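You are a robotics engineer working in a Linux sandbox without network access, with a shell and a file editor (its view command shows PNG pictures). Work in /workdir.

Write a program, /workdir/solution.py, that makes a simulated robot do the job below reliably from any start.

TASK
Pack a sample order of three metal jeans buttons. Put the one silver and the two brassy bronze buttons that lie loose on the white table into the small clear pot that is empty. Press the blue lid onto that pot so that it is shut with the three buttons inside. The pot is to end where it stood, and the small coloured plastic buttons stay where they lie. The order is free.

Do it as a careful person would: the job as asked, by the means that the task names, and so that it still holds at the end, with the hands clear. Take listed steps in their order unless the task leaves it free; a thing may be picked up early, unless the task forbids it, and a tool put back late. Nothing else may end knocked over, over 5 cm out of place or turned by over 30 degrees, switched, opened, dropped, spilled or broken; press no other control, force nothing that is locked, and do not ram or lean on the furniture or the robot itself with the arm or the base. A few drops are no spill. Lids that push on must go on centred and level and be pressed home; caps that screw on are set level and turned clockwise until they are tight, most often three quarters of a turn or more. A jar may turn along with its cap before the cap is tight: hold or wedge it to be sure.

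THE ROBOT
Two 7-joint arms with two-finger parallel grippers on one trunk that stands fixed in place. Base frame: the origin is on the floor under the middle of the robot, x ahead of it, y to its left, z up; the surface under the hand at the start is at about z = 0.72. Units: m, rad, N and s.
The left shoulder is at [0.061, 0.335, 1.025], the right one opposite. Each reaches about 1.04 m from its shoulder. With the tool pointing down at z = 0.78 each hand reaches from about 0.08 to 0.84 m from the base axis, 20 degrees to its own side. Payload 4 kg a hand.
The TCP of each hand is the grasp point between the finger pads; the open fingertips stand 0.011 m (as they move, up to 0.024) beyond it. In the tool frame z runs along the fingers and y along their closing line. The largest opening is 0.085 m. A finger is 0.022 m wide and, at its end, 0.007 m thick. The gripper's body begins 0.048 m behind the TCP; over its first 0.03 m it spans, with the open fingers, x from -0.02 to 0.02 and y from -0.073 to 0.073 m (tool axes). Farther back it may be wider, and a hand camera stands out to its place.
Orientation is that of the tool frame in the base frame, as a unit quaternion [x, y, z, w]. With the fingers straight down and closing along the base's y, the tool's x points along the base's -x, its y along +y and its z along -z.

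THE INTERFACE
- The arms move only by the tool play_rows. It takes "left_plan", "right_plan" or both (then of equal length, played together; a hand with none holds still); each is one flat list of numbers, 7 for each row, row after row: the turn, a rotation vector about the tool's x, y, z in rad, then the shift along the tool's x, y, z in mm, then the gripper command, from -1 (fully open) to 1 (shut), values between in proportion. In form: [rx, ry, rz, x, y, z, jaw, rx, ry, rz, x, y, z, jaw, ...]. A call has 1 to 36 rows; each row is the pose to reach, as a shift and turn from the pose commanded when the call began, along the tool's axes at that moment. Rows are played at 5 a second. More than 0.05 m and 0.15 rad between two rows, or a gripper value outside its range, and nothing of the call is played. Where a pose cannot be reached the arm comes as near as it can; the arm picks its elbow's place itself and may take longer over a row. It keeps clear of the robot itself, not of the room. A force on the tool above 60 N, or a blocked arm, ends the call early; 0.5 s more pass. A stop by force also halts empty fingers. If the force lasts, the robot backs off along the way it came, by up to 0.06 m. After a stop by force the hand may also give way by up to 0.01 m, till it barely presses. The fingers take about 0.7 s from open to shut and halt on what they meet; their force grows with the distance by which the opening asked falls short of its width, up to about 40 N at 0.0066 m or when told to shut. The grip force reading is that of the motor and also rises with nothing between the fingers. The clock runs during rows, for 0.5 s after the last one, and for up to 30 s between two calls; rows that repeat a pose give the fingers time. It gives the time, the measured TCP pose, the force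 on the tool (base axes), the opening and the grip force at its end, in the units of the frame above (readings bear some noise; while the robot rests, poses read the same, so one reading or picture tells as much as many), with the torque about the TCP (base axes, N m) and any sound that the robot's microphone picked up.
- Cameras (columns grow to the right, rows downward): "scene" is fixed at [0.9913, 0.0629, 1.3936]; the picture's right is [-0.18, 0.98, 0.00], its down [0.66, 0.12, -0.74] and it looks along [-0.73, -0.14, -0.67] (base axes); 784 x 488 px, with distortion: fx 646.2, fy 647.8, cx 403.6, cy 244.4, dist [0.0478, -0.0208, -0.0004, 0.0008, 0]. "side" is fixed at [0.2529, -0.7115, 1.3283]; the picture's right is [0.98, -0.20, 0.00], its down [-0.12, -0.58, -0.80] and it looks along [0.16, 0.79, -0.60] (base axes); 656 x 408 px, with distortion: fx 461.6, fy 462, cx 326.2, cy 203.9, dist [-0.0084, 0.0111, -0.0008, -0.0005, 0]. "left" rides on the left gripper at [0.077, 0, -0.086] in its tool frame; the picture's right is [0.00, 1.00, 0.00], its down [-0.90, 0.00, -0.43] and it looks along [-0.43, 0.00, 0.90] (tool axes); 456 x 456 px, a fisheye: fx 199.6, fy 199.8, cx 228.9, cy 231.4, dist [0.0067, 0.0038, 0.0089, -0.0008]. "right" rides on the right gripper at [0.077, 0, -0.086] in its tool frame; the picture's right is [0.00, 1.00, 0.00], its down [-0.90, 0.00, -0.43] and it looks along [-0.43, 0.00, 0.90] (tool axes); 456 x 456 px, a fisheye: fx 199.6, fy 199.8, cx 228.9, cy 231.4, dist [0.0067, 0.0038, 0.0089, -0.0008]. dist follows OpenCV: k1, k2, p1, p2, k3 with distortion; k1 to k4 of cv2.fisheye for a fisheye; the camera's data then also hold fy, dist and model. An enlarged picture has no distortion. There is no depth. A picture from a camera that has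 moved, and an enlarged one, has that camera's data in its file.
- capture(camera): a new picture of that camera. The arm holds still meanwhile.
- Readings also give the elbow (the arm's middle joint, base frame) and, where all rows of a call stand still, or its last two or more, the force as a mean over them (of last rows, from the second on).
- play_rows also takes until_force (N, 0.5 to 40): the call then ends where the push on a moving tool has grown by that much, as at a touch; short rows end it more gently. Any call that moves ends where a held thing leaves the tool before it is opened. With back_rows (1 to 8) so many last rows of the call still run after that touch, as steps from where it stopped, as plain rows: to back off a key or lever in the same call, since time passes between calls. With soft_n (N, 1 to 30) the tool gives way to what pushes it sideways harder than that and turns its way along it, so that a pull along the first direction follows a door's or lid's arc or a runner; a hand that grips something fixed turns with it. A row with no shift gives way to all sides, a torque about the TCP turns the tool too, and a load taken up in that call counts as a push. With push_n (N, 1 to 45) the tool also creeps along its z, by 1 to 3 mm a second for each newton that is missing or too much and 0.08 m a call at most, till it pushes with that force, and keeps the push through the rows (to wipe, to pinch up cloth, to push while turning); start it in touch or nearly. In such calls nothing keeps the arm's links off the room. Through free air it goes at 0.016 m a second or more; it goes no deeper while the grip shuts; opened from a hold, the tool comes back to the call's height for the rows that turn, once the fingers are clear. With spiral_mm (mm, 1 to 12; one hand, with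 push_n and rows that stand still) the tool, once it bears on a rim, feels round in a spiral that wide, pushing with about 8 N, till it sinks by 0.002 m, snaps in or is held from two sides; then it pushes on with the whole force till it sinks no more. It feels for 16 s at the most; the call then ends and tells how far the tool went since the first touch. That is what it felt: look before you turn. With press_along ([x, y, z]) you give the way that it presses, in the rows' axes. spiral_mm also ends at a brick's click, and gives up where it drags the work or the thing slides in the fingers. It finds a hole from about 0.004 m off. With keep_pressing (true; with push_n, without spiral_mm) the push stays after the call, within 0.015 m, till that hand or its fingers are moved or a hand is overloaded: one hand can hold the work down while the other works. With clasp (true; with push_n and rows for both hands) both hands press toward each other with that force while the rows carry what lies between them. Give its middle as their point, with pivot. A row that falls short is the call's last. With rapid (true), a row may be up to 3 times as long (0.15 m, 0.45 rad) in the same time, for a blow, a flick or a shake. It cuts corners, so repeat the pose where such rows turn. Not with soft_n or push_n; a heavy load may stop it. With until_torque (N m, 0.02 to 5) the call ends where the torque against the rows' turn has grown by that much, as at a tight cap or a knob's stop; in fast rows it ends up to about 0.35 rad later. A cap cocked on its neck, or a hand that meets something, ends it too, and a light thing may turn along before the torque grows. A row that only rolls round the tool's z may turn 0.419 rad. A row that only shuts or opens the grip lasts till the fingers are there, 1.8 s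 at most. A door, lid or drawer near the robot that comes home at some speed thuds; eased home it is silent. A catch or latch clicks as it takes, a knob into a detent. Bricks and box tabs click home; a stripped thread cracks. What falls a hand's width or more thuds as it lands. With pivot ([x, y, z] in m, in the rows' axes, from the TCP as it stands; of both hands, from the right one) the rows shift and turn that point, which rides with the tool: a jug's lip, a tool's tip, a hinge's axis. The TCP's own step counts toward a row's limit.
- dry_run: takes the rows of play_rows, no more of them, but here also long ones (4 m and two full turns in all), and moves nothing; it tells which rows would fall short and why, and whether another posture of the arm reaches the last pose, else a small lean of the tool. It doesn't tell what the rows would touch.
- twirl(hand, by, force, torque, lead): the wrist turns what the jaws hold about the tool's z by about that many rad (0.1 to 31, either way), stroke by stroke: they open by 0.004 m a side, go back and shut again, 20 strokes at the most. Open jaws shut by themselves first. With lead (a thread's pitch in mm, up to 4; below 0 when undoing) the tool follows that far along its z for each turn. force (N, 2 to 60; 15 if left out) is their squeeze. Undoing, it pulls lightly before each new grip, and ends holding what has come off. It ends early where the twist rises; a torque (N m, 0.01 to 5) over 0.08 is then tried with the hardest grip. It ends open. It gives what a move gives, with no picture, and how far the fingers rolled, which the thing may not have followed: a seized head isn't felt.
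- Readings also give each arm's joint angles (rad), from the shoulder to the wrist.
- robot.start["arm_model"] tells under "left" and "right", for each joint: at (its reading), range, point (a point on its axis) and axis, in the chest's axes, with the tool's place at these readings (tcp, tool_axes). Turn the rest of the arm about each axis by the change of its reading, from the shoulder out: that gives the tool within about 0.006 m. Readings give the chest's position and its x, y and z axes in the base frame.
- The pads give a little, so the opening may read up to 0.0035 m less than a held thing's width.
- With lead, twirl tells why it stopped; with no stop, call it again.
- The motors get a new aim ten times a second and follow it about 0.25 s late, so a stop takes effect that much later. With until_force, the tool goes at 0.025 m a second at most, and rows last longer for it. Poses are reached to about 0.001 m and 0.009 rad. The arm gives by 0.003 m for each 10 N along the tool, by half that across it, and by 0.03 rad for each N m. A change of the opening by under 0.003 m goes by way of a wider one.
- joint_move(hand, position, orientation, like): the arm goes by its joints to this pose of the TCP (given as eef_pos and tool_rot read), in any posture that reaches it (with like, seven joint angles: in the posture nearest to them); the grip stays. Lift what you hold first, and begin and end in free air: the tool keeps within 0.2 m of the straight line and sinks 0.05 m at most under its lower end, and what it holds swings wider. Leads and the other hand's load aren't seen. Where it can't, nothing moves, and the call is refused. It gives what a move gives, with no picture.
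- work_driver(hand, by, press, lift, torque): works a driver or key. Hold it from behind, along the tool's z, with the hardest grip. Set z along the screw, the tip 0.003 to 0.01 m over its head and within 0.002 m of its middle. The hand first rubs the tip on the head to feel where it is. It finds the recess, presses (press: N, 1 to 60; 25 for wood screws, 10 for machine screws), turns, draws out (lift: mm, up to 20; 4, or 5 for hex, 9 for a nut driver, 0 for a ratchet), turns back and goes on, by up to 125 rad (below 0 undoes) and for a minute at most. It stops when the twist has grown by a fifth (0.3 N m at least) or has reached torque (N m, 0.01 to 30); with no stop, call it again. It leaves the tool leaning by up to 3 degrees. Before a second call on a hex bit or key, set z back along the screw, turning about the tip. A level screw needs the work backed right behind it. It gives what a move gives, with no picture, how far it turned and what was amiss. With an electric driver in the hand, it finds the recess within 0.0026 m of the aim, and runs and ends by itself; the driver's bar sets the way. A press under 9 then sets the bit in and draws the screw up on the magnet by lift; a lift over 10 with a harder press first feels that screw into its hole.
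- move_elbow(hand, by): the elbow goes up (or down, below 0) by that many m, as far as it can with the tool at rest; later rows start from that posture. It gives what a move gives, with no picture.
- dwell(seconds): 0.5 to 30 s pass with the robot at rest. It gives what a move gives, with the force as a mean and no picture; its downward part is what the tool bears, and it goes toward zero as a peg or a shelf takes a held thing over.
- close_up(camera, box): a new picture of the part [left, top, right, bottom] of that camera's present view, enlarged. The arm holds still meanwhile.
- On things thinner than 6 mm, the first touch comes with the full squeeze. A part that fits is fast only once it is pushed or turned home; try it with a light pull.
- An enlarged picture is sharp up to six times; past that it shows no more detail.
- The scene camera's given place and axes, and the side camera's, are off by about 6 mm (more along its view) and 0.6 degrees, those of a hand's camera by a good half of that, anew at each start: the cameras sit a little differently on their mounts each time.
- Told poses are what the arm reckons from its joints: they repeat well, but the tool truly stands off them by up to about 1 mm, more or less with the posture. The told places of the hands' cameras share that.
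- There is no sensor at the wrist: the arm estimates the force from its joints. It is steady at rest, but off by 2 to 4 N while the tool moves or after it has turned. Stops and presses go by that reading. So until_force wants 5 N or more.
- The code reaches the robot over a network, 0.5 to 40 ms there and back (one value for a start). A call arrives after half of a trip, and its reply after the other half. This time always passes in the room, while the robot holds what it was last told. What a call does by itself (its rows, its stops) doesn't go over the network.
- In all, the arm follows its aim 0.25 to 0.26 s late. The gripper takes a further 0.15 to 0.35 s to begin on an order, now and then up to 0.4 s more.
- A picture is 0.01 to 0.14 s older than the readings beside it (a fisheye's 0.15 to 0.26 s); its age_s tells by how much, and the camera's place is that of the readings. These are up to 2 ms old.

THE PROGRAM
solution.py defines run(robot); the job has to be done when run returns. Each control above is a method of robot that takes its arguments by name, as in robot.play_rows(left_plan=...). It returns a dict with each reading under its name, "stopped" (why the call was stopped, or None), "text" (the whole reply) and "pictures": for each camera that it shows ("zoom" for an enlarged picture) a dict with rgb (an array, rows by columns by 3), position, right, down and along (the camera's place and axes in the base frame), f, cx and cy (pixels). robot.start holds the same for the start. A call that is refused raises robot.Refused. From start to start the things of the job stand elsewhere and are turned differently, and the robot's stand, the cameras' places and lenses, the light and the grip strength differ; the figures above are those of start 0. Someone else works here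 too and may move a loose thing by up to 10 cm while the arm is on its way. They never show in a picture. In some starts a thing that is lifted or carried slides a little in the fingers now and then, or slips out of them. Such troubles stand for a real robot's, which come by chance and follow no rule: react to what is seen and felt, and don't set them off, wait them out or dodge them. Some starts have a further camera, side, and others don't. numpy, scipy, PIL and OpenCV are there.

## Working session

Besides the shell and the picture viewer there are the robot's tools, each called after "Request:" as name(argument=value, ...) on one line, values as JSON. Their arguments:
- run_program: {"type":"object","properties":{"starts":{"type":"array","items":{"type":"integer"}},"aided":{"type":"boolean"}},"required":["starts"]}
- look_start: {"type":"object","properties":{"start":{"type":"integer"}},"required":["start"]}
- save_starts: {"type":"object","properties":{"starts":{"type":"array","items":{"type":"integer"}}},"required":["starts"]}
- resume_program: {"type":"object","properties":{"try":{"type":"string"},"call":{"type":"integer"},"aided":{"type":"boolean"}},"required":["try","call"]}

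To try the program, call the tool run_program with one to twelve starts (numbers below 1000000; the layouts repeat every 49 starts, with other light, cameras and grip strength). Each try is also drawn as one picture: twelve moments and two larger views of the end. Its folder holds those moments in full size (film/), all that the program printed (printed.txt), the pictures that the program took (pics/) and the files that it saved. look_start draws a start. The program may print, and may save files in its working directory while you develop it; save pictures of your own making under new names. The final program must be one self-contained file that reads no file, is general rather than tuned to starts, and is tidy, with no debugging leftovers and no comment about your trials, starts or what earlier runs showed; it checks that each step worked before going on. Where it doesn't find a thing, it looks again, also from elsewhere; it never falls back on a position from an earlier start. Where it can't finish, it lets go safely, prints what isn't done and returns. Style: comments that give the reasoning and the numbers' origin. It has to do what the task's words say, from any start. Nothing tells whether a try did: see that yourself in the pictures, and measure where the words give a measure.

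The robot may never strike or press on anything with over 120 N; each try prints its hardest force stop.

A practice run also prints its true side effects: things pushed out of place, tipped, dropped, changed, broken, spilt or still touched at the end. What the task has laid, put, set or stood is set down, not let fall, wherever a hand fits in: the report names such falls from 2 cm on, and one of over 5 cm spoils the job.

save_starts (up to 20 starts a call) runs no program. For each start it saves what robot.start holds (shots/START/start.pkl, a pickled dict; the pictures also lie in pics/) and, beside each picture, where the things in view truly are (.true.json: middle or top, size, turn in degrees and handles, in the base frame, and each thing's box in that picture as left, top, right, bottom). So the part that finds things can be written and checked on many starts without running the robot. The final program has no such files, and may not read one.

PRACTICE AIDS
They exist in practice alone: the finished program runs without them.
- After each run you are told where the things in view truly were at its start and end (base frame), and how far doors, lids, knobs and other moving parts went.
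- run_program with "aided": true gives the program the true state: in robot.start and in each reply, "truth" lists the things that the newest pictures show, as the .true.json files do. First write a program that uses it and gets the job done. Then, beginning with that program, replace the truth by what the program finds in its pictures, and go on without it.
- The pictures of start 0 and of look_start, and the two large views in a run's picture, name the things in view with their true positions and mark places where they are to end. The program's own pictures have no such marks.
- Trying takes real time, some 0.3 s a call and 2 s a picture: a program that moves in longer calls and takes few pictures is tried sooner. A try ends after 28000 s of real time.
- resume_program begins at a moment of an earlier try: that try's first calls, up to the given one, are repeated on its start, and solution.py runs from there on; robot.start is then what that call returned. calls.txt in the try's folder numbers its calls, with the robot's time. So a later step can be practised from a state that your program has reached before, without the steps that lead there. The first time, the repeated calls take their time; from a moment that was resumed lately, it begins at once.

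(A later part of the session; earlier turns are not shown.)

```bash
cd /workdir; cat src/c_fit.py src/d_pot.py src/e_find.py
```

```text
# ---------------------------------------------------------------- fitting outlines
def outline(half, radius, spacing=0.002):
    """Points around a level rounded square, and the outward normals there."""
    flat = half - radius
    along = np.linspace(-flat, flat, int(2 * flat / spacing) + 1)
    angles = np.linspace(0, np.pi / 2, int(radius * np.pi / 2 / spacing) + 2)[1:-1]
    normals = np.concatenate([np.ones(len(along)), np.exp(1j * angles)])
    points = np.concatenate([half + 1j * along, flat * (1 + 1j) + radius * np.exp(1j * angles)])
    return [np.concatenate([np.column_stack([(v * 1j ** k).real, (v * 1j ** k).imag, 0 * v.real]) for k in range(4)])
            for v in (points, normals)]


def place(pose, points):
    return pose.p + points @ pose.R.as_matrix().T


def across(view, pose, points, normals, offsets, image=None):
    """The picture along each point's normal: an array of points by offsets (by colours)."""
    return view.sample(view.project(place(pose, points[:, None] + normals[:, None] * offsets[:, None])), image)


def marks(view, pose, points, normals, found):
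    """Edges found at these offsets from model points, as (points, pixels, normals in the picture, count tried)."""
    good, count = np.isfinite(found), len(found)
    points, normals = points[good], normals[good]
    edge = points + normals * found[good, None]
    uv = view.project(place(pose, edge))
    tangent = view.project(place(pose, edge + 1e-4 * np.cross(EZ, normals))) - uv
    tangent /= np.linalg.norm(tangent, axis=1, keepdims=True)
    # Scaled so that a miss comes out in metres at the thing's distance.
    scale = np.linalg.norm(pose.p - view.frame()[0]) / view.data["f"]
    return points, uv, tangent[:, ::-1] * [scale, -scale], count


class Unknown:
    """Six numbers (a turn, then a shift) that a fit may change, and how far each is expected to stray."""

    def __init__(self, turns, shifts):
        self.sigma = np.maximum(np.r_[np.broadcast_to(turns, 3), np.broadcast_to(shifts, 3)], 1e-7)
        self.x = np.zeros(6)


def standing():
    """The freedom of a thing that stands level on the table."""
    return Unknown([0, 0, 0.3], [0.03, 0.03, 0])


def arm_error():
    """The tool truly stands off its told pose by up to 1 mm, differently in each posture."""
    return Unknown(0.0015, 0.0005)


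def moved(pose, x):
    return chain(pose, Pose(x[3:], Rot.from_rotvec(x[:3])))


class Sight:
    """A thing in a picture. `find` picks its edges; it lies at `guess`, moved by `shift`; the camera has `errors`."""

    def __init__(self, view, find, guess, shift, errors=()):
        self.view, self.find, self.guess, self.shift, self.errors = view, find, guess, shift, errors
        self.support = 0.0                  # the share of the outline that lies on an edge, after the fit

    @property
    def pose(self):
        return moved(self.guess, self.shift.x)

    def corrected(self):
        view = copy.copy(self.view)
        view.fix = view.fix + sum(e.x for e in self.errors)
        return view


def fit(sights, reaches):
    """Gauss-Newton on all the unknowns, till the outlines lie on the edges picked within each reach in turn."""
    unknowns = list({id(u): u for s in sights for u in (s.shift, *s.errors)}.values())
    columns = {id(u): slice(6 * k, 6 * k + 6) for k, u in enumerate(unknowns)}
    prior = np.concatenate([u.sigma for u in unknowns]) ** -2.0
    for reach in reaches:
        edges = [s.find(s.corrected(), s.pose, reach) for s in sights]
        for tolerance in np.maximum(reach * np.array([0.6, 0.3, 0.15, 0.15]), 0.00025):
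            matrix, vector = np.diag(prior), -prior * np.concatenate([u.x for u in unknowns])
            for s, (points, uv, normals, count) in zip(sights, edges):
                view = s.corrected()
                miss, *nudged = [((view.project(place(moved(s.guess, s.shift.x + d[:6]), points), view.fix + d[6:]) - uv)
                                  * normals).sum(1) for d in np.eye(13, 12, -1) * 1e-5]
                slopes = (np.array(nudged) - miss).T / 1e-5
                jacobian = np.zeros((len(miss), len(prior)))
                jacobian[:, columns[id(s.shift)]] = slopes[:, :6]
                for error in s.errors:
                    jacobian[:, columns[id(error)]] = slopes[:, 6:]
                # An edge point is good to 0.15 mm, but about ten neighbours err together. Outliers fade out.
                weights = (1 + (miss / tolerance) ** 2) ** -2 / 0.0005 ** 2
                matrix += jacobian.T @ (jacobian * weights[:, None])
                vector -= jacobian.T @ (miss * weights)
                s.support = np.sum(abs(miss) < 0.0006) / count
            for u, step in zip(unknowns, np.linalg.solve(matrix, vector).reshape(-1, 6)):
                u.x += step


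# ---------------------------------------------------------------- the lid
LID_HALF, LID_HEIGHT = 0.05, 0.0094
LID_EDGE = outline(LID_HALF, 0.021)
LID_PROFILE = np.array([[0, 0], [0, 0.0064], [0.001, 0.0081], [0.003, LID_HEIGHT]])    # inset, height: a 3 mm rounding


def blueness(view):
    """Blue less red, with the table's white taken as neutral: shadows on the table then leave it at zero."""
    red, green, blue = np.moveaxis(view.rgb, -1, 0)
    pale = (abs(blue - red) < 0.2 * green) & (green > 0.6 * np.percentile(green, 90))
    balance = np.median(blue[pale] / red[pale]) if pale.any() else 1.0
    return blue - balance * red


def lid_edges(view, pose, reach):
    """The lid's silhouette: the outermost place along each normal where the blue ends."""
    points, normals = LID_EDGE
    eye = pose.R.inv().apply(view.frame()[0] - pose.p)
    out = ((eye - points) * normals).sum(1)
    inset, height = LID_PROFILE[np.argmin((LID_PROFILE[:, 0] + out[:, None]) / (eye[2] - LID_PROFILE[:, 1]), 1)].T
    points = points - normals * inset[:, None] + EZ * height[:, None]
    offsets = np.linspace(-reach - 0.002, reach, 61)
    blue = across(view, pose, points, normals, offsets, blueness(view))
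    # A third of the top's blue, as the side that makes the edge is darker than the top.
    level = np.maximum(np.max(blue, 1, keepdims=True) / 3, 12.0)
    ends = (blue[:, :-1] >= level) & (blue[:, 1:] < level)
    k = np.argmin(np.where(ends, abs(offsets[:-1]), np.inf), 1)
    rows = np.arange(len(k))
    a, b = blue[rows, k], blue[rows, k + 1]
    with np.errstate(all="ignore"):
        found = offsets[k] + (offsets[1] - offsets[0]) * (a - level[:, 0]) / (a - b)
    return marks(view, pose, points, normals, np.where(ends.any(1), found, np.nan))


# ---------------------------------------------------------------- the pot
POT_HALF, POT_CORNER, RIM_WIDTH = 0.047, 0.018, 0.0026
RIM = TABLE + 0.045
POT_FLOOR = TABLE + 0.003
POT_EDGE = outline(0.045, 0.0165)           # the middle of the rim's flat top; a pot's pose is that of its rim


def rim_edges(view, pose, reach):
    """The middle of the rim's flat top: a band, mostly lighter and warmer than the clear wall beside it."""
    points, normals = POT_EDGE
    step = 0.0001
    count, half = int(reach / step), round(RIM_WIDTH / 2 / step)
    offsets = np.arange(-count - half, count + half + 1) * step
    red, green, blue = np.moveaxis(np.log(across(view, pose, points, normals, offsets) + 8), -1, 0)
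    tone = green + 1.5 * (red - green)
    slope = ndimage.gaussian_filter(tone, (0.7, 3), order=(0, 1), mode=("wrap", "nearest")) / step
    slope = np.tanh(slope / 60)             # 6 % in a millimetre: a dark thing's edge counts no more than the rim's
    rise, fall = slope[:, :-2 * half], -slope[:, 2 * half:]
    # Against a brightly lit table the band is the darker one; that counts half.
    score = ndimage.gaussian_filter1d(np.maximum(rise, -rise / 2) + np.maximum(fall, -fall / 2), 2, 0, mode="wrap")
    k = np.argmax(np.nan_to_num(score), 1)
    under_lid = ndimage.binary_dilation((blue - red > 0.5).any(1), iterations=2)
    good = (score[np.arange(len(k)), k] > 0.15) & (k > 0) & (k < 2 * count) & ~under_lid
    return marks(view, pose, points, normals, np.where(good, (k - count) * step, np.nan))


def clearance(pot, points):
    """The least distance of the points from the pot, taken as a solid block."""
    local = pot.R.inv().apply(points - pot.p)
    beside = np.linalg.norm(np.maximum(abs(local[:, :2]) - (POT_HALF - POT_CORNER), 0), axis=1) - POT_CORNER
    return np.maximum(beside, local[:, 2]).min()


def hand_points(pose, opening=0.0):
    """Points on the outside of the fingers and of their linkage, whose knuckles begin 0.046 m behind the tips."""
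    shape = [(0.011, 0.004, 0.0), (0.011, 0.012, 0.012), (0.014, 0.013, 0.036), (0.02, 0.026, 0.046),
             (0.02, 0.031, 0.049), (0.02, 0.047, 0.068), (0.02, 0.064, 0.09)]      # half width, half span, height
    return place(pose, np.array([(a * x, b * (y + opening / 2), TIP - back)
                                 for x, y, back in shape for a in (-1, 0, 1) for b in (-1, 1)]))


# ---------------------------------------------------------------- searching the table
def ground(middle, half, cell, height):
    """A level grid of points around the middle; the first index runs along x."""
    half = np.broadcast_to(half, 2)
    x, y = np.meshgrid(*[m + np.arange(-h, h, cell) for m, h in zip(middle, half)], indexing="ij")
    return np.stack([x, y, np.full_like(x, height)], -1)


def from_above(view, grid):
    """The picture laid onto the grid; NaN where it shows nothing, or only at over 60 degrees from the vertical."""
    position, axes = view.frame()
    rays = grid - position
    rays /= np.linalg.norm(rays, axis=-1, keepdims=True)
    image = view.sample(view.project(grid))
    image[(rays[..., 2] > -0.5) | (rays @ axes[:, 2] < 0.5)] = np.nan
    return image


def table_colour(image):
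    """The white table's colour in this picture: it is the commonest bright thing."""
    colours = image[np.isfinite(image[..., 0])]
    if len(colours) == 0:
        return np.full(3, 255.0)
    return np.median(colours[colours[:, 1] >= np.percentile(colours[:, 1], 60)], 0)


def blobs(mask):
    labels, count = ndimage.label(mask)
    return [np.argwhere(labels[box] == k + 1) + [s.start for s in box] for k, box in enumerate(ndimage.find_objects(labels))]


def lid_candidates(view, grid):
    """Blue patches of the lid's size and shape, as (likeness, pose), the best first. The grid is at half its height."""
    cell = grid[1, 0, 0] - grid[0, 0, 0]
    image = from_above(view, grid)
    red, green, blue = np.moveaxis(np.nan_to_num(image / table_colour(image)), -1, 0)
    mask = ndimage.binary_opening((blue - red > 0.2 * blue) & (blue - green > 0.13 * blue) & (blue > 0.2), iterations=2)
    found = []
    for cells in blobs(ndimage.binary_fill_holes(mask)):
        points = grid[tuple(cells.T)][:, :2].astype(np.float32)
        middle, sides, degrees = cv2.minAreaRect(points)
        # Rounded corners leave out 4 % of the square; a slanted view adds up to 0.01 m of the lid's side.
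        miss = max(abs(np.array(sides) - 0.102)) / 0.02 + abs(len(cells) * cell ** 2 / 0.01 - 1) / 0.3
        if miss < 1.5:
            found.append((1.6 - miss, Pose(np.r_[middle, grid[0, 0, 2] - LID_HEIGHT / 2], turn(quarter(np.radians(degrees))))))
    return sorted(found, key=lambda f: -f[0])


def relative(image):
    """Against the table's colour, as logs of ratios: brightness, and tint (real part red, imaginary part blue)."""
    red, green, blue = np.moveaxis(np.log(image + 4) - np.log(table_colour(image) + 4), -1, 0)
    return green, red - green + 1j * (blue - green)


def edge_field(tone, faint):
    """Edges as complex numbers, squared so that light-to-dark and dark-to-light count alike.

    A step of `faint` per cell counts half, and none counts more than 1."""
    slope = np.nan_to_num(ndimage.sobel(tone, 0) + 1j * ndimage.sobel(tone, 1)) / 8
    return slope ** 2 / (abs(slope) ** 2 + faint ** 2)


def match(field, cells, normals):
    """For each place, how well the edges follow an outline that is centred there: 1 at best."""
    reach = abs(cells).max()
    template = np.zeros((2 * reach + 1,) * 2, complex)
    np.add.at(template, tuple(cells.T + reach), normals ** 2 / len(cells))
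    return sum(cv2.filter2D(part(field).astype(np.float32), -1, part(template).astype(np.float32),
                            borderType=cv2.BORDER_CONSTANT) for part in (np.real, np.imag))


def pot_candidates(view, grid):
    """Places where faint edges line up to all four sides of a rim, as (score, pose)."""
    cell = grid[1, 0, 0] - grid[0, 0, 0]
    tone, tint = relative(from_above(view, grid))
    # A clear pot leaves the table's colour nearly as it is, unlike the lid, the paper or the floor.
    clear = ndimage.binary_erosion((tone > -0.7) & (ndimage.uniform_filter(np.nan_to_num(abs(tint)), 3) < 0.09))
    field = ndimage.gaussian_filter(edge_field(tone, 0.007) * clear, 0.001 / cell)
    angles, rims = np.radians(np.arange(-45, 45, 4)), []
    for angle in angles:
        points, normals = (turn(angle).apply(v) for v in POT_EDGE)
        rims.append((np.rint(points[:, :2] / cell).astype(int), normals[:, 0] + 1j * normals[:, 1]))
    scores = [match(field, *rim) for rim in rims]
    best, which = np.max(scores, 0), np.argmax(scores, 0)
    found = []
    for i, j in np.argwhere((best == ndimage.maximum_filter(best, int(0.015 / cell))) & (best > 0.1)):
        cells, normals = rims[which[i, j]]
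        agree = (ndimage.map_coordinates(field, (cells + [i, j]).T, order=0) / normals ** 2).real
        # The weaker half of its eight stretches: two creases that cross make a corner, but no rim.
        score = np.sort([part.mean() for part in np.array_split(agree, 8)])[:4].mean()
        found.append((score, Pose(grid[i, j].copy(), turn(angles[which[i, j]]))))
    return sorted([f for f in found if f[0] > 0.1], key=lambda f: -f[0])


def spots(tone, cell):
    """Where the picture is darker than the table would be there without anything under 0.03 m, and that table."""
    tone = np.nan_to_num(tone, nan=-3.0)
    # A median keeps the edges of shadows and of big things.
    around = cv2.medianBlur(np.clip(tone * 64 + 200, 0, 255).astype(np.uint8), int(0.04 / cell) | 1) / 64 - 200 / 64
    return ndimage.binary_closing((tone - around < -0.2) & (around > -0.9), iterations=round(0.003 / cell)), around


def button_candidates(view, grid):
    """Small things that lie alone on the table, as (weight, pose)."""
    cell = grid[1, 0, 0] - grid[0, 0, 0]
    tone, tint = relative(from_above(view, grid))
    mask, around = spots(tone, cell)
    ring = np.exp(2j * np.pi * np.arange(24) / 24)
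    found = []
    for cells in blobs(mask):
        middle, radius = cv2.minEnclosingCircle(cells.astype(np.float32))
        if not 0.005 < radius * cell < 0.019 or len(cells) < 0.25 * np.pi * radius ** 2:
            continue
        at = np.array([ring.real, ring.imag]) * (radius + 0.005 / cell) + np.array(middle)[:, None]
        free = np.mean((ndimage.map_coordinates(tone, at, order=0, cval=-3) > around[tuple(cells[0])] - 0.25)
                       & (ndimage.map_coordinates(abs(tint), at, order=0) < 0.1))
        # Less free table around it: a button at the table's edge, but more often the corner of something big.
        weight = 1.0 if free > 0.8 else 0.3 if free > 0.55 else 0.0
        # Plastic is green or magenta, and print is smaller and paler than a button: they go to the end of the queue.
        if metal(middle_tint(tint[tuple(cells.T)]), 0.08) is None:
            weight *= 0.1
        if len(cells) * cell ** 2 < 0.00014:
            weight *= 0.4
        found.append((weight, Pose(np.r_[grid[0, 0, :2] + np.array(middle) * cell, TABLE], turn(0))))
    return [f for f in found if f[0] > 0]


def middle_tint(tints):
    return np.median(tints.real) + 1j * np.median(tints.imag)


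def metal(tint, slack=0.0):
    """Silver mirrors the grey room. Bronze lacks blue and has a little more red than green."""
    if abs(tint) < 0.16 + slack:
        return "silver"
    if tint.imag < -0.2 + slack and -0.05 - slack < tint.real < -0.7 * tint.imag + slack:
        return "bronze"
    return None


Button = namedtuple("Button", "p kind across")      # across: the heading of its full width if it lies on its side


def buttons_in(view, middle, half):
    """The jeans buttons that a close view shows around a place, the nearest first."""
    cell = 0.0004
    grid = ground(middle[:2], half + 0.012, cell, TABLE + 0.002)        # the height of a cap's edge
    tone, tint = relative(from_above(view, grid))
    field = ndimage.gaussian_filter(edge_field(ndimage.gaussian_filter(np.nan_to_num(tone), 0.7), 0.03), 0.5)
    ring = np.exp(2j * np.pi * np.arange(120) / 120)
    radii = np.arange(0.006, 0.0112, 0.0004)
    scores = np.array([match(field, np.rint(np.column_stack([ring.real, ring.imag]) * r / cell).astype(int), ring)
                       for r in radii])
    best = scores.max(0)
    dark = ndimage.binary_fill_holes(spots(tone, cell)[0])
    found = []
    for i, j in np.argwhere((best == ndimage.maximum_filter(best, int(0.016 / cell))) & (best > 0.7)):
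        distance, radius = np.linalg.norm(grid - grid[i, j], axis=-1), radii[np.argmax(scores[:, i, j])]
        kind = metal(middle_tint(tint[distance < 0.006]))
        dark &= distance > radius + 0.002
        # The plastic buttons are 13 and 14 mm across, the loose bronze ones 17, the silver one 20.
        if kind and 0.0076 < radius < (0.0094 if kind == "bronze" else 0.0112):
            found.append(Button(np.r_[grid[i, j, :2], TABLE], kind, None))
    # One that fell may lie on its side: as wide as ever one way, 11 mm or more the other.
    for cells in blobs(ndimage.binary_opening(dark, iterations=4)):
        centre, sides, degrees = cv2.minAreaRect(grid[tuple(cells.T)][:, :2].astype(np.float32))
        kind = metal(middle_tint(tint[tuple(cells.T)]))
        whole = cells.min() > 2 and cells.max() < len(grid) - 3
        if kind and whole and 0.015 < max(sides) < 0.026 and min(sides) > 0.009 and np.nanstd(tone[tuple(cells.T)]) > 0.12:
            found.append(Button(np.r_[centre, TABLE], kind, np.radians(degrees + (90 if sides[1] > sides[0] else 0))))
    return sorted([b for b in found if abs(b.p - middle)[:2].max() < half], key=lambda b: np.linalg.norm(b.p - middle))


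def floor_is_bare(view, pot):
    """Whether nothing dark or coloured, of half a small button's size or more, lies in the pot."""
    cell = 0.001
    grid = ground(pot.p[:2], 0.06, cell, TABLE + 0.004)
    tone, tint = relative(from_above(view, grid))
    inside = abs(pot.R.inv().apply(grid.reshape(-1, 3) - pot.p)[:, :2]).max(1).reshape(tone.shape) < 0.034
    odd = ndimage.binary_opening((spots(tone, cell)[0] | (abs(tint) > 0.3)) & inside, iterations=2)
    return odd.sum() * cell ** 2 < 0.00007


def vote(candidates, radius):
    """Merges the (weight, pose) candidates of several views; the best supported come first."""
    groups = []
    for weight, pose in sorted(candidates, key=lambda c: -c[0]):
        group = next((g for g in groups if np.linalg.norm(g[1].p - pose.p) < radius), None)
        if group:
            group[0] += weight
        else:
            groups.append([weight, pose])
    return sorted(groups, key=lambda g: -g[0])
```

```bash
cd /workdir; cat src/f_clasp.py; sed -n 1,260p src/g_job.py
```

```text
# ---------------------------------------------------------------- holding the lid
# The lid is wider than a hand opens, so the two shut hands hold it between them.
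SQUEEZE = -0.004            # each hand aims this far into the lid's side; the arms' give turns that into 7 N
LOOSE = 0.008               # the gap to the lid's side as the hands come and go
STATIONS = (0.115, 0.04)    # the lid this far short of the pot: the cameras see all of the rim, then its far part
SEAT = RIM - 0.005          # the foot of a lid that lies on the pot, not yet pressed
ALOFT = RIM + 0.004         # the foot of a carried lid: clear of the rim, and under 0.05 m above the table
# The lid has about 0.5 mm of play on the rim, less than cameras and arms are good for. So its skirt is hooked over one
# corner and nudges the light pot into line as it is levelled: (ahead, to the right, degrees tipped). It nudges one way
# at a time, since in a diagonal move friction at the side that touches first would keep the other side from closing.
HOOK = [(-0.003, -0.003, 6), (-0.003, 0.002, 6), (0.002, 0.0025, 6), (0.0025, 0.003, 4),
        (0.0025, 0.005, 3.5), (0.0045, 0.0055, 3), (0.005, 0.007, 0)]


def side_grip(side, tilt, lean):
    """A hand's pose in the lid's frame: tilted outward, so that the two hands clear each other, and leaned to the robot.

    The end of the shut fingers meets the lid's side along one edge, centred, and stays 0.8 mm above the lid's foot."""
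    outward, ahead = np.array([0.0, side, 0.0]), np.array([1.0, 0.0, 0.0])
    up, x = np.cos(lean) * EZ - np.sin(lean) * ahead, np.cos(lean) * ahead + np.sin(lean) * EZ
    z, inward = -np.sin(tilt) * outward - np.cos(tilt) * up, -np.cos(tilt) * outward + np.sin(tilt) * up
    lowest = 0.0008 + 2 * TIP_HALF[1] * np.sin(tilt) * np.cos(lean)
    length = min(2 * TIP_HALF[0], (0.009 - lowest) / max(np.sin(lean), 1e-3))
    contact = outward * LID_HALF + EZ * (lowest + length / 2 * np.sin(lean))
    return Pose(contact - x * (length / 2 - TIP_HALF[0]) - inward * TIP_HALF[1] - z * TIP,
                Rot.from_matrix(np.column_stack([x, np.cross(z, x), z])))


def short_of(target, distance, height):
    """A level pose of the lid on its way to the target."""
    return Pose(np.r_[(target.p - target.R.apply([distance, 0.0, 0.0]))[:2], height], target.R)


def plan_clasps(lid, pot):
    """Ways to take the lid to the pot, as (grips, target), the easiest first."""
    plans = []
    for k in range(-1, 2):
        yaw = quarter(heading(pot.R)) + k * np.pi / 2
        if abs(yaw) > np.radians(68):       # turned farther, one hand gets in front of the other
            continue
        target = Pose(np.r_[pot.p[:2], SEAT], turn(yaw))
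        frames = [lid, short_of(target, STATIONS[0], ALOFT), target]
        total, grips = np.degrees(yaw) ** 2 / 8, {}
        for hand, side in SIDE.items():
            options = []
            for tilt, lean in itertools.product(range(10, 41, 5), range(0, 41, 5)):
                grip = side_grip(side, np.radians(tilt), np.radians(lean))
                spans = [stretch(hand, chain(frame, grip)) for frame in frames]
                beyond = max(0.0, max(spans) - REACH[1], REACH[0] - min(spans))
                options.append(((tilt - 25) ** 2 + (lean - 20) ** 2 / 2 + (beyond * 1000) ** 2, grip))
            cost, grips[hand] = min(options, key=lambda o: o[0])
            total += cost
        plans.append((total, grips, target))
    return [plan[1:] for plan in sorted(plans, key=lambda plan: plan[0])]


def hooked(target, ahead, right, degrees):
    """The lid that far off the pot, tipped toward its near left corner (0.062 m out), which hangs 3.2 mm below the rim."""
    tip = np.radians(degrees)
    return chain(Pose(np.r_[target.p[:2], RIM - 0.0032 + 0.062 * np.sin(tip)], target.R),
                 Pose(np.array([ahead, -right, 0.0]), Rot.from_rotvec(-tip * unit(np.array([1.0, 1.0, 0.0])))))


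def is_seated(lid):
    """Whether the skirt is at least 1 mm below the rim all round; one side on the rim leaves it at 0."""
    return lid.p[2] + LID_HALF * slant(lid.R) < RIM - 0.001


class Clasp:
    """Both hands at the lid's sides. `lid` is where the lid is, as last seen and moved since; `grips` count from it."""

    def __init__(self, arms, grips, lid):
        self.arms, self.grips, self.lid, self.gap = arms, grips, lid, LOOSE

    def hands(self, lid, gap):
        return {h: chain(lid, Pose(g.p + [0.0, SIDE[h] * gap, 0.0], g.R)) for h, g in self.grips.items()}

    def points(self, lid):
        return np.concatenate([hand_points(pose) for pose in self.hands(lid, LOOSE).values()])

    def seen_at(self, lid):
        """Takes note of how the lid really lies between the hands."""
        slip = chain(inverse(lid), self.lid)
        self.grips, self.lid = {h: chain(slip, g) for h, g in self.grips.items()}, lid

    def set_gap(self, gap):
        self.arms.move(self.hands(self.lid, gap), step=0.002, hold=1)
        self.gap = gap

    def carry(self, *stops, step=0.02):
        """Both hands as one, through these poses of the lid; a step also counts at the lid's corners."""
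        way = [f for a, b in zip([self.lid, *stops], stops) for f in between(a, b, step, min(0.06, step / 0.06))]
        self.arms.play({h: [self.hands(f, self.gap)[h] for f in way + [stops[-1]] * 2] for h in SIDE})
        self.lid = stops[-1]

    def lag(self):
        """How far the fingertips are, on average, from where they were sent."""
        tip = Pose(TIP * EZ, Rot.identity())
        return np.mean([chain(self.arms.measured(h), tip).p - chain(self.arms.aim[h], tip).p for h in SIDE], 0)


# ---------------------------------------------------------------- the job
ORDER = ["silver", "bronze", "bronze"]
WORKSPACE = ((0.55, -0.12), (0.4, 0.55))    # middle and half sizes of the table that the arms can reach
SURVEY = {"left": [(0.64, 0.05), (0.36, 0.08)], "right": [(0.64, -0.25), (0.36, -0.17), (0.36, -0.42)]}
# Headings and leans from which a hand's camera looks at the lid to find how it sits on its mount.
CALIBRATION = [(80, (0.0, 0.0)), (0, (0.35, 0.0)), (0, (0.0, 0.25)), (-80, (-0.3, 0.0)), (-140, (0.0, 0.0)), (-20, (0.0, -0.4))]
MOVED = 0.13                                # somebody may move a thing by 0.1 m; a rough sighting adds 0.03
OPEN = 0.036                                # fingers around a button: 8 mm to spare on each side
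# A button lies on its face. Its edge is too thin to grip, as the pads ride up the dome; so it is taken by the shank.
SHANK = 0.004                               # fingertips above the table: at the dome's top, 4 mm down the shank
SETBACKS = 20                               # how often a step may fail before the job is given up


def handier(*points):
    """The hand that works at all these points with the least lean, else the nearer one."""
    return min(SIDE, key=lambda h: sum(slant(upright(h, p, 0.0).R) + 0.01 * np.linalg.norm(p - SHOULDER[h]) for p in points))


def apart(a, b):
    return np.linalg.norm((a - b)[:2])


def nearest(candidates, point, within):
    """The pose of the best (weight, pose) candidate that lies near the point, or None."""
    return next((pose for _, pose in sorted(candidates, key=lambda c: -c[0]) if apart(pose.p, point) < within), None)


class Job:
    def __init__(self, robot):
        self.arms = Arms(robot)
        self.eyes = Eyes(self.arms)
        self.views = [View(p) for p in robot.start["pictures"].values()]    # the latest pictures of the whole table
        self.surveys = 0
        self.calibrated = set()
        self.lid = self.pot = None          # as last seen
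        self.stood = None                   # where the pot is to end
        self.places = []                    # where loose buttons seem to lie, the likeliest first
        self.packed = []                    # the buttons last seen in the pot
        self.delivered = []                 # the kinds that a hand has set down in the pot
        self.picked = None                  # the pose in which the last button was gripped
        self.hang = SHANK                   # how far it hangs below the fingertips
        self.clasp = None                   # while the hands are at the lid
        self.filled = self.covered = self.shut = False

    def missing(self):
        return list((Counter(ORDER) - Counter(b.kind for b in self.packed)).elements())

    def use(self, hand):
        self.arms.park(OTHER[hand])
        return hand

    # ------------------------------------------------------------ finding things
    def survey(self):
        """New pictures of the whole table, each time from other places."""
        shift = np.array([(0.0, 0.0), (0.07, -0.12), (0.02, 0.11)][self.surveys % 3])
        self.surveys += 1
        views = []
        for hand in SIDE:
            self.use(hand)
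            for spot in SURVEY[hand]:
                eye = np.r_[spot + shift, TABLE + 0.286]
                self.arms.travel(hand, leaned(hand, Pose(eye - FORWARD.apply(CAMERA), FORWARD), eye), hold=2)
                views.append(self.eyes.wide(hand))
            self.arms.park(hand)
        self.views = views + self.eyes.fixed()
        grid = ground(*WORKSPACE, 0.0015, TABLE + 0.003)
        votes = vote([c for view in self.views for c in button_candidates(view, grid)], 0.012)
        self.places = [pose.p for weight, pose in votes if weight >= 0.6]
        log("survey", [(round(w, 1), p.p[:2].round(3)) for w, p in votes if w >= 0.6])

    def search(self, finder, height):
        grid = ground(*WORKSPACE, 0.002, height)
        return [pose for _, pose in vote([c for view in self.views for c in finder(view, grid)], 0.03)]

    def measure_lid(self, hand, near):
        """The lid near that place: flat on the table or, after a mishap, on the pot or against it. Else None."""
        self.arms.travel(self.use(hand), viewpoint(hand, near, 0.22), hold=2)
        wide, heights = self.eyes.wide(hand), (TABLE, SEAT) if self.pot else (TABLE,)
        guess = nearest([c for z in heights for c in lid_candidates(wide, ground(near[:2], 0.22, 0.002, z + LID_HEIGHT / 2))],
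                        near, MOVED)
        if guess is None:
            return None
        view = self.eyes.look_from(hand, viewpoint(hand, guess.p, 0.22), guess.p, 0.085)
        sight = Sight(view, lid_edges, guess, standing(), [Unknown(0, 0.0005 if hand in self.calibrated else 0.004)])
        fit([sight], [0.01, 0.004, 0.002])
        if sight.support > 0.8 and guess.p[2] < TABLE + 0.001:
            return sight.pose
        if self.pot is None:
            return None
        # Its tilt shows only in views from several sides.
        shift, poses = Unknown(0.3, 0.02), [viewpoint(hand, guess.p, 0.22, 0.0, lean) for lean in ((0.3, 0), (-0.3, 0), (0, -0.3))]
        sights = [Sight(self.eyes.look_from(hand, pose, guess.p, 0.1), lid_edges, guess, shift, [arm_error()]) for pose in poses]
        fit(sights, [0.025, 0.02, 0.01, 0.004, 0.002])
        log("loose lid", sights[0].pose.p, np.degrees(sights[0].pose.R.as_rotvec()), [s.support for s in sights])
        return sights[0].pose if min(s.support for s in sights) > 0.7 else None

    def find_lid(self, hand):
        """Looks where it was, then where the pictures of the table show it, then in new pictures."""
        self.lid = self.lid and self.measure_lid(hand, self.lid.p)
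        for renew in (False, True):
            if self.lid is None and renew:
                self.survey()
            for guess in [] if self.lid else self.search(lid_candidates, TABLE + LID_HEIGHT / 2)[:2]:
                self.lid = self.lid or self.measure_lid(hand, guess.p)
        if self.lid is None:
            raise Trouble("the lid is not to be seen")

    def calibrate(self, hand):
        """The camera's mounting error (some 4 mm) is what makes the lid look the same from all sides."""
        self.find_lid(hand)
        shift, mount, sights = standing(), Unknown(0.006, 0.0035), []
        for degrees, lean in CALIBRATION:
            pose = viewpoint(hand, self.lid.p, 0.22, np.radians(degrees) * SIDE[hand], lean)
            view = self.eyes.look_from(hand, pose, self.lid.p, 0.085)
            sights.append(Sight(view, lid_edges, self.lid, shift, [mount, arm_error()]))
        fit(sights, [0.012, 0.005, 0.002, 0.002])
        log("calibrate", hand, min(s.support for s in sights), sights[0].pose.p)
        if min(s.support for s in sights) < 0.7:
            raise Trouble("the views of the lid do not agree")
        self.eyes.fix[hand] = self.eyes.fix[hand] + mount.x
        self.lid = sights[0].pose
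        self.calibrated.add(hand)

    def sight_pot(self, hand, guess):
        """The rim from where the hand is now, if it is within a few millimetres of the guess; else None."""
        view = self.eyes.close(hand, guess.p, 0.08)
        sight = Sight(view, rim_edges, guess, standing(), [Unknown(0, 0.0005)])
        fit([sight], [0.006, 0.003, 0.0015])
        log("pot", hand, sight.pose.p[:2], round(np.degrees(heading(sight.pose.R)), 1), sight.support)
        return sight if sight.support > 0.7 else None

    def spot_pot(self, hand, near):
        """The rim from where the hand is now: at its last pose, else wherever a wide picture shows it nearby."""
        sight = self.sight_pot(hand, near)
        if sight is None:
            guess = nearest(pot_candidates(self.eyes.wide(hand), ground(near.p[:2], MOVED + 0.07, 0.0015, RIM)), near.p, MOVED)
            sight = guess and self.sight_pot(hand, guess)
        return sight

    def measure_pot(self, near, first):
        """From above, with one hand and then the other: a camera may be too dazzled by the table to show the rim."""
        for hand in (first, OTHER[first]):
            self.arms.travel(self.use(hand), viewpoint(hand, near.p, 0.19, bearing(hand, near.p) / 2), hold=2)
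            sight = self.spot_pot(hand, near)
            if sight and apart(sight.pose.p, near.p) > 0.02:
                self.arms.travel(hand, viewpoint(hand, sight.pose.p, 0.19, bearing(hand, near.p) / 2), hold=2)
                sight = self.sight_pot(hand, sight.pose)
            if sight:
                return sight
        return None

    def note_pot(self, pose):
        """The lid nudges the pot by under 0.01 m; a bigger step is somebody else's doing, and is left as it is."""
        if self.pot is None or apart(pose.p, self.pot.p) > 0.02:
            self.stood = pose.p
        self.pot = pose

    def find_pot(self):
        self.survey()
        for guess in self.search(pot_candidates, RIM)[:4]:
            sight = self.measure_pot(guess, handier(guess.p))
            if sight and floor_is_bare(sight.view, sight.pose):
                return self.note_pot(sight.pose)
            if sight:                       # what lies in another pot is not loose
                self.places = [p for p in self.places if apart(p, sight.pose.p) > 0.06]
        raise Trouble("no empty pot is to be seen")

    def inspect_pot(self, hand):
        """Where the pot is now, and what lies in it."""
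        sight = self.measure_pot(self.pot, hand)
        if sight is None:
            raise Trouble("the pot is not to be seen")
        self.note_pot(sight.pose)
        self.packed = [b for b in buttons_in(sight.view, self.pot.p, 0.045) if clearance(self.pot, b.p[None]) < -0.005]
        self.filled = not self.missing()
        log("packed", [(b.kind, b.across) for b in self.packed])

    # ------------------------------------------------------------ the buttons
    def holds_button(self, hand):
        """The shank reads 0.006 and a cap 0.02 at most, where the fingers have been told to shut."""
        return self.arms.jaw[hand] > 0.9 and 0.004 < self.arms.opening(hand) < 0.023

    def grasp_heading(self, hand, button):
        """Square to the table's near edge, since a button may lie right on it, unless the lean or the pot forbids it."""
        natural = bearing(hand, button.p)
        if button.across is not None:
            return natural + quarter((button.across + np.pi / 2 - natural) / 2) * 2

        def cost(yaw):
            pose = upright(hand, button.p, yaw)
            uneven = abs(pose.R.apply([0.0, 1.0, 0.0])[2])      # one finger would meet the table before the other
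            return abs(yaw) + 50 * uneven + 500 * max(0.0, 0.008 - clearance(self.pot, hand_points(pose, OPEN)))

        return min([natural, *np.radians(np.arange(-90, 91, 15))], key=cost)

    def find_button(self, hand, place):
        """A missing button at that place or, if it has been moved or has rolled, near it; else None."""
        for _ in range(2):
            self.arms.set_opening(hand, OPEN)
            view = self.eyes.look_from(hand, upright(hand, place + 0.09 * EZ, bearing(hand, place) / 2), place, 0.05)
            seen = [b for b in buttons_in(view, place, 0.025) if clearance(self.pot, b.p[None]) > 0]
            log("button", hand, place[:2], [(b.p[:2], b.kind, b.across) for b in seen])
            if seen:
                return next((b for b in seen if b.kind in self.missing()), None)
            found = button_candidates(self.eyes.wide(hand), ground(place[:2], MOVED + 0.03, 0.0015, TABLE + 0.003))
            known = [*self.places, place]
            guess = nearest([(weight, pose) for weight, pose in found if weight == 1 and clearance(self.pot, pose.p[None]) > 0
                             and min(apart(pose.p, p) for p in known) > 0.015], place, MOVED)
            if guess is None:
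                return None
            place = guess.p
        return None

    def pick(self, hand, button):
        arms, yaw = self.arms, self.grasp_heading(hand, button)
        hover = raised(upright(hand, button.p, yaw), 0.03)
        arms.path(hand, [raised(hover, 0.06), hover], hold=2)
        seen = buttons_in(self.eyes.close(hand, button.p, 0.035), button.p, 0.012)
        if not seen:
            raise Trouble("the button is no longer under the hand")
        arms.take_stock(hand)
        pose = upright(hand, seen[0].p, yaw)
        # A leaning finger meets the table with its corner; at this opening it is 1.2 mm shorter than when shut.
        corner = TIP_HALF[0] * np.sin(slant(pose.R))
        table = arms.feel(hand, raised(pose, corner - 0.0012))
        if table is None or table > 0.003:
            raise Trouble("the fingers did not come down on the table")
        # One that lies on its side is taken by the cap, whose widest part is then 7 mm up.
        self.hang = max(SHANK if button.across is None else 0.002, corner + 0.001)
        self.picked = raised(pose, table + self.hang)
        arms.path(hand, [self.picked])
        arms.grip(hand, 0.0025)
        arms.path(hand, [raised(self.picked, 0.015)], step=0.008)
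        log("lifted", table, arms.opening(hand))
        if not self.holds_button(hand):
            raise Trouble("the fingers missed the button")

    def free_spot(self, yaw):
        """A place on the pot's floor, on its middle line: there the opening fingers stay clear of the walls."""
        spots = [np.r_[self.pot.p[:2], POT_FLOOR] + turn(yaw).apply([d, 0.0, 0.0]) for d in np.linspace(0.022, -0.022, 15)]
        return max(spots, key=lambda s: min([apart(s, b.p) for b in self.packed], default=0.0))

    def deliver(self, hand):
        """Carries the button low, so that it takes no harm if it slips, and sets it down in the pot."""
        arms = self.arms
        for _ in range(3):
            natural = bearing(hand, self.pot.p)
            yaw = natural + quarter(heading(self.pot.R) - natural)
            # Here the camera is right over the pot and the button is beside it, just above the rim.
            station = upright(hand, short_of(Pose(self.pot.p, turn(yaw)), CAMERA[0], ALOFT + self.hang).p, yaw)
            # Within 0.19 m the hand keeps above the rim, in case somebody has moved the pot this way.
            start = arms.aim[hand]
            corner = [start, *(p for p in between(start, station, 0.01) if apart(p.p, self.pot.p) > 0.19)][-1]
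            stops = [Pose(np.r_[corner.p[:2], z], corner.R) for z in (start.p[2], station.p[2])]
            arms.path(hand, [*stops, station], step=0.03, hold=2)
            sight = self.spot_pot(hand, self.pot)
            if sight is None:
                raise Trouble("the pot is not where it was")
```

```bash
cd /workdir; sed -n 260,520p src/g_job.py; cat src/z_log.py; cat x4.py
```

```text
                raise Trouble("the pot is not where it was")
            shifted = apart(sight.pose.p, self.pot.p)
            self.note_pot(sight.pose)
            if shifted < 0.01:
                break
        if not self.holds_button(hand):
            raise Trouble("the button slipped out")
        arms.take_stock(hand)
        down = raised(upright(hand, self.free_spot(yaw), yaw), self.hang + 0.0005)
        # A leaning hand stops higher if its outer knuckle (0.035 m out, 0.046 m up) would meet the rim.
        down = raised(down, max(0.0, 0.035 * np.sin(slant(down.R)) - 0.005))
        over = Pose(down.p + down.R.apply(EZ) * (station.p[2] - down.p[2]) / down.R.apply(EZ)[2], down.R)
        arms.path(hand, [over], step=0.02)
        arms.path(hand, [down], step=0.006, until_force=7)
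        log("down", arms.measured(hand).p - down.p, arms.opening(hand))
        if arms.measured(hand).p[2] > down.p[2] + 0.012:
            raise Trouble("the hand did not get into the pot")
        arms.grip(hand, arms.opening(hand) + 0.008)
        arms.path(hand, [over, raised(over, 0.02)], step=0.02)

    def pack_button(self):
        fresh = not self.places
        if fresh:
            self.survey()
            self.inspect_pot(handier(self.pot.p))
        while self.places and self.missing():
            place = self.places.pop(0)
            if clearance(self.pot, place[None]) < 0:
                continue
            hand = self.use(handier(place, np.r_[self.pot.p[:2], POT_FLOOR]))
            button = self.find_button(hand, place)
            if button:
                try:
                    self.pick(hand, button)
                    self.deliver(hand)
                except Trouble:
                    # The search goes on under the fingers if the button is lost, else where it will be put back.
                    lost = chain(self.arms.measured(hand), Pose(TIP * EZ, Rot.identity())).p
                    self.places.insert(0, button.p if self.holds_button(hand) else np.r_[lost[:2], TABLE])
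                    raise
                self.delivered.append(button.kind)
                return self.inspect_pot(hand)
        # Buttons that were set down in the pot may hide each other there; the bare table then shows that all are in.
        self.filled = self.filled or (fresh and not Counter(ORDER) - Counter(self.delivered))
        if not self.filled:
            raise Trouble("no further loose button is to be seen")

    def put_button_back(self, hand):
        start = self.arms.aim[hand]
        height = max(start.p[2], self.picked.p[2] + ALOFT - TABLE) if apart(start.p, self.picked.p) > 0.01 else start.p[2]
        self.arms.path(hand, [Pose(np.r_[p.p[:2], height], p.R) for p in (start, self.picked)], step=0.03)
        self.arms.path(hand, [self.picked], step=0.006, until_force=7)
        self.arms.grip(hand, self.arms.opening(hand) + 0.008)

    # ------------------------------------------------------------ the lid
    def make_room(self, clasp):
        """Pushes the lid along the table till the hands fit at its sides: toward the robot, unless the pot is in the way."""
        hand, lid = handier(self.lid.p), self.lid
        for degrees, distance in itertools.product((180, 90, 0, -90), np.arange(0.03, 0.2, 0.01)):
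            yaw = heading(lid.R) + np.radians(degrees)
            ahead = turn(yaw).apply([1.0, 0.0, 0.0])
            # The flat of the shut fingers meets the middle of the lid's side, 2 mm above the table.
            contact = np.r_[lid.p[:2], TABLE + 0.002] - ahead * (LID_HALF + TIP_HALF[1])
            facing = quarter((yaw + np.pi / 2 - np.pi / 8) / 2) * 2 + np.pi / 8
            start, end = (upright(hand, contact + ahead * d, facing) for d in (-LOOSE, distance))
            lids = [Pose(lid.p + ahead * d, lid.R) for d in np.linspace(0, distance, 9)]
            gaps = [clearance(self.pot, place(pose, LID_EDGE[0])) for pose in lids]
            if (min(gaps) > min(gaps[0], 0.005) - 0.001 and clearance(self.pot, hand_points(start)) > 0.004
                    and clearance(self.pot, clasp.points(lids[-1])) > 0.018):
                break
        else:
            raise Trouble("there is no room for the hands at the lid")
        self.arms.set_opening(self.use(hand), 0.0)
        self.arms.travel(hand, raised(start, 0.05))
        if self.arms.path(hand, [start], step=0.006, until_force=7):
            raise Trouble("the fingers did not get down beside the lid")
        back = Pose(end.p - ahead * LOOSE, end.R)
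        self.arms.path(hand, [end, back, raised(back, 0.05)], step=0.012)
        self.lid = lids[-1]
        log("slid", degrees, distance, self.lid.p)

    def see_lid(self, guess, errors=None, others=()):
        """The lid between the hands, from both their cameras; other sights that share the cameras' errors are fitted along."""
        errors, shift = errors or {h: [Unknown(0.002, 0.001)] for h in SIDE}, Unknown(0.1, 0.01)
        sights = [Sight(self.eyes.close(h, guess.p, 0.075), lid_edges, guess, shift, errors[h]) for h in SIDE]
        fit([*others, *sights], [0.01, 0.004, 0.002, 0.0015])
        log("lid", (shift.x[3:] * 1000).round(1), np.degrees(shift.x[:3]).round(1), np.round([s.support for s in [*others, *sights]], 2))
        # The fingers hide three tenths of the outline.
        if min(s.support for s in sights) < 0.4:
            raise Trouble("the lid is not between the hands")
        return sights[0].pose

    def plan_lid(self):
        """Finds the lid and makes room at its sides. Returns the grips and where the lid is to go."""
        for _ in range(3):
            self.find_lid(handier((self.lid or self.pot).p))
            yaw = heading(self.lid.R)
            self.lid = Pose(self.lid.p, self.lid.R * turn(quarter(yaw) - yaw))
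            plans = plan_clasps(self.lid, self.pot)
            clasp = Clasp(self.arms, plans[0][0], self.lid)
            log("room", self.lid.p, np.degrees(yaw), clearance(self.pot, clasp.points(self.lid)))
            if self.lid.p[2] > SEAT - 0.005 or clearance(self.pot, clasp.points(self.lid)) > 0.006:
                break
            self.make_room(clasp)
        else:
            raise Trouble("there is no room for the hands at the lid")
        for hand in SIDE:
            self.arms.set_opening(hand, 0.0)
            self.arms.park(hand)
        for grips, target in plans:
            stops = (raised(self.lid, 0.05), self.lid, short_of(target, STATIONS[0], ALOFT), hooked(target, *HOOK[2]), target)
            way = [Clasp(self.arms, grips, lid).hands(lid, LOOSE) for lid in stops]
            if self.arms.reachable({h: [hands[h] for hands in way] for h in SIDE}):
                return grips, target
            log("unreachable", np.degrees(heading(target.R)))
        return plans[0]

    def take_lid(self, grips):
        clasp = Clasp(self.arms, grips, raised(self.lid, 0.05))
        self.arms.move(clasp.hands(raised(self.lid, 0.12), 0.05))
        self.arms.move(clasp.hands(clasp.lid, LOOSE), step=0.03, hold=2)
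        seen = self.see_lid(self.lid)
        self.lid = seen if seen.p[2] > TABLE + 0.003 else Pose(np.r_[seen.p[:2], TABLE], turn(heading(seen.R)))
        self.clasp = clasp
        clasp.carry(raised(self.lid, 0.01), self.lid, step=0.01)
        clasp.set_gap(SQUEEZE)
        clasp.carry(raised(self.lid, 0.015), step=0.008)
        clasp.seen_at(self.see_lid(clasp.lid))

    def hook_lid(self, target):
        """Brings the lid over the pot by sight and hooks it on. Returns whether it went down over the rim."""
        clasp = self.clasp
        clasp.carry(short_of(Pose(clasp.lid.p, turn(heading(clasp.lid.R))), 0.0, max(ALOFT, clasp.lid.p[2])))
        mounts, shift, rims = {h: Unknown(0.003, 0.001) for h in SIDE}, standing(), []
        pot = target = Pose(self.pot.p, target.R)
        for distance, least in zip(STATIONS, (0.6, 0.2)):
            clasp.carry(short_of(target, distance, ALOFT))
            errors = {h: [mounts[h], Unknown(0.0005, 0.0003)] for h in SIDE}
            rims += [Sight(self.eyes.close(h, pot.p, 0.075), rim_edges, pot, shift, errors[h]) for h in SIDE]
            fit(rims, [0.005, 0.003])
            clasp.seen_at(self.see_lid(clasp.lid, errors, rims))
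            if max(s.support for s in rims[-2:]) < least:
                raise Trouble("the pot is not where it was")
            target = rims[0].pose
            clasp.carry(short_of(target, distance, ALOFT))
        way = [hooked(target, *stop) for stop in HOOK]
        clasp.carry(short_of(Pose(way[0].p, target.R), 0.0, ALOFT), step=0.012)
        clasp.carry(*way, step=0.0012)
        self.pot = short_of(way[-1], 0.0, RIM)
        seen = self.see_lid(clasp.lid)
        log("hooked", is_seated(seen), seen.p, clasp.lag())
        if not is_seated(seen):
            clasp.carry(raised(clasp.lid, 0.012), step=0.003)
            clasp.seen_at(self.see_lid(clasp.lid))
        return is_seated(seen)

    def release_lid(self):
        """Opens the clasp sideways and lifts the hands off."""
        self.clasp = None
        left, right = (self.arms.aim[h].p for h in SIDE)
        outward = unit((left - right) * [1, 1, 0]) * (LOOSE - SQUEEZE)
        for shift, step in ((outward, 0.002), (outward + 0.06 * EZ, 0.02)):
            self.arms.move({h: Pose(p.p + shift * [SIDE[h], SIDE[h], 1], p.R) for h, p in self.arms.aim.items()}, step=step)

    def put_lid_back(self):
        """Where it was taken from, or in front of the pot if that was not on the table."""
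        clasp, spot = self.clasp, self.lid
        if spot.p[2] > TABLE + 0.003 or clearance(self.pot, clasp.points(spot)) < 0.005:
            spot = short_of(Pose(self.pot.p, turn(quarter(heading(self.pot.R)))), 0.13, TABLE)
        clasp.seen_at(self.see_lid(clasp.lid))
        clasp.carry(*[short_of(Pose(p.p, turn(heading(p.R))), 0.0, ALOFT + 0.001) for p in (clasp.lid, spot)])
        clasp.carry(raised(spot, 0.001), step=0.008)
        self.lid = spot

    def cover_pot(self):
        grips, target = self.plan_lid()
        self.arms.sounds.clear()
        self.take_lid(grips)
        if not any(self.hook_lid(target) for _ in range(3)):
            raise Trouble("the lid does not go over the rim")
        # Hooked on, the lid takes the pot back to where it stood.
        self.pot = Pose(np.r_[self.stood[:2], RIM], self.pot.R)
        self.clasp.carry(short_of(self.pot, 0.0, self.clasp.lid.p[2]), short_of(self.pot, 0.0, SEAT + 0.0005), step=0.0015)
        self.lid, self.covered = short_of(self.pot, 0.0, SEAT), True
        self.release_lid()

    def press_lid(self):
        """Presses in the middle with shut fingers till it snaps; then it must lie level and no higher than its seat."""
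        arms, hand = self.arms, handier(self.pot.p)
        self.find_lid(hand)
        if self.lid.p[2] < SEAT - 0.005 or not is_seated(self.lid):
            self.covered = False
            raise Trouble("the lid does not lie level on the pot")
        top = upright(hand, np.r_[self.lid.p[:2], SEAT + LID_HEIGHT], bearing(hand, self.lid.p))
        arms.set_opening(hand, 0.0)
        arms.travel(hand, raised(top, 0.02), hold=1)
        arms.take_stock(hand)
        before = arms.feel(hand, top)
        if before is None:
            raise Trouble("the lid was not under the finger")
        for force in (25, 38):              # it snaps at under 20 N; the arm gives 0.012 m at 38 N
            arms.path(hand, [raised(top, -0.022)], step=0.001, until_force=force)
            log("press", before, arms.measured(hand).p - top.p, arms.force(hand), arms.sounds)
            arms.path(hand, [raised(top, 0.006)], step=0.004, hold=1)
            if any("snap" in sound for sound in arms.sounds):
                break
        after = arms.feel(hand, top)
        log("after", after)
        arms.path(hand, [raised(top, 0.03)], step=0.01)
        self.shut = after is not None and after < 0.0015 and any("snap" in sound for sound in arms.sounds)
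        if not self.shut:
            raise Trouble("the lid has not snapped home")

    # ------------------------------------------------------------ all together
    def next_step(self):
        for hand in SIDE:
            if hand not in self.calibrated:
                return self.calibrate(hand)
        if self.pot is None:
            return self.find_pot()
        if not self.filled:
            return self.pack_button()
        return self.press_lid() if self.covered else self.cover_pot()

    def recover(self):
        """After a setback: sets down what is held, clears the hands away and sees how the pot is now."""
        steps = [self.put_lid_back, self.release_lid] if self.clasp else []
        steps += [partial(self.put_button_back, h) for h in SIDE if self.holds_button(h)]
        steps += [partial(self.arms.rise, SIDE), *(partial(self.arms.park, h) for h in SIDE)]
        if self.pot and not self.covered:
            steps.append(partial(self.inspect_pot, handier(self.pot.p)))
        for step in steps:
            try:
                step()
            except (Trouble, self.arms.robot.Refused) as trouble:
                print("While recovering:", trouble)


def run(robot):
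    job, setbacks = Job(robot), 0
    while not job.shut and setbacks < SETBACKS:
        try:
            job.next_step()
        except (Trouble, robot.Refused) as trouble:
            print("Setback:", trouble)
            setbacks += 1
            job.recover()
    for hand in SIDE:
        with suppress(Trouble, robot.Refused):
            job.arms.park(hand)
    if job.shut:
        print("Done: the three buttons are in the pot and the lid has snapped shut.")
    else:
        print("Not done: the pot is not shut" + ("." if job.filled else f", and it lacks these buttons: {', '.join(job.missing())}."))


def log(*a):
    np.set_printoptions(precision=4, suppress=True, linewidth=250)
    f = lambda x: round(float(x), 4) if isinstance(x, (float, np.floating)) else [f(y) for y in x] if isinstance(x, (list, tuple)) else x
    with open("log.txt", "a") as out:
        print(*[str(f(x)).replace("array", "") for x in a], file=out)


def run(robot):
    import pickle
    job = Job(robot); arms = job.arms
    for hand in SIDE: arms.park(hand)
    job.calibrate("left"); job.calibrate("right")
    job.find_pot()
    rng = np.random.default_rng(1)
    D = []
    close = job.eyes.close
    def spy(hand, centre, radius):
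        v = close(hand, centre, radius)
        T = [t for t in robot.capture(camera=hand)["truth"] if "jeans" in t["name"] and apart(np.array(t["centre"]), centre) < 0.05]
        D.append(dict(pic=v.data, fix=v.fix, centre=centre, radius=radius, truth=T))
        return v
    job.eyes.close = spy
    for n_, place in enumerate(job.places[:3]):
        hand = job.use('right'); home = np.array([0.53 - 0.035 * n_, -0.37 + 0.06 * n_, TABLE])
        for k in range(5):
            n = len(D)
            b = job.find_button(hand, place)
            T = D[-1]["truth"]
            out = [k, [(t["name"][:2], t["centre"][:2], t["tilt"]) for t in T]]
            if b is None:
                print(*out, "NOT FOUND")
                T = [t for t in robot.capture(camera=hand)["truth"] if "jeans" in t["name"]]
                t = min(T, key=lambda t: apart(np.array(t["centre"]), place))
                b = Button(np.r_[t["centre"][:2], TABLE], "x", None)
                if not buttons_in(job.eyes.close(hand, b.p, 0.05), b.p, 0.025): break
            try:
                job.pick(hand, b)
                print(*out, b.p[:2].round(3), b.kind, b.across and round(np.degrees(b.across)), "w", arms.opening(hand))
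                hh = 0.025 if b.across is None else 0.004; pose = upright(hand, home + hh * EZ, 0.0)
                lean = Rot.from_rotvec([0, -1.05 if b.across is None else 0.0, 0])
                goal = Pose(home + hh * EZ + lean.apply(TIP * EZ), turn(rng.uniform(-1.3, 1.3) * (b.across is not None)) * lean * pose.R)
                arms.path(hand, [raised(pose, 0.02), raised(goal, 0.005), goal])
                arms.grip(hand, OPEN); place = home; arms.rise([hand])
            except Trouble as e:
                print(*out, b.across, str(e)[:60]); place = np.r_[arms.measured(hand).p[:2], TABLE]; arms.grip(hand, OPEN)
                arms.rise([hand])
    pickle.dump(D, open("side.pkl", "wb"))
```

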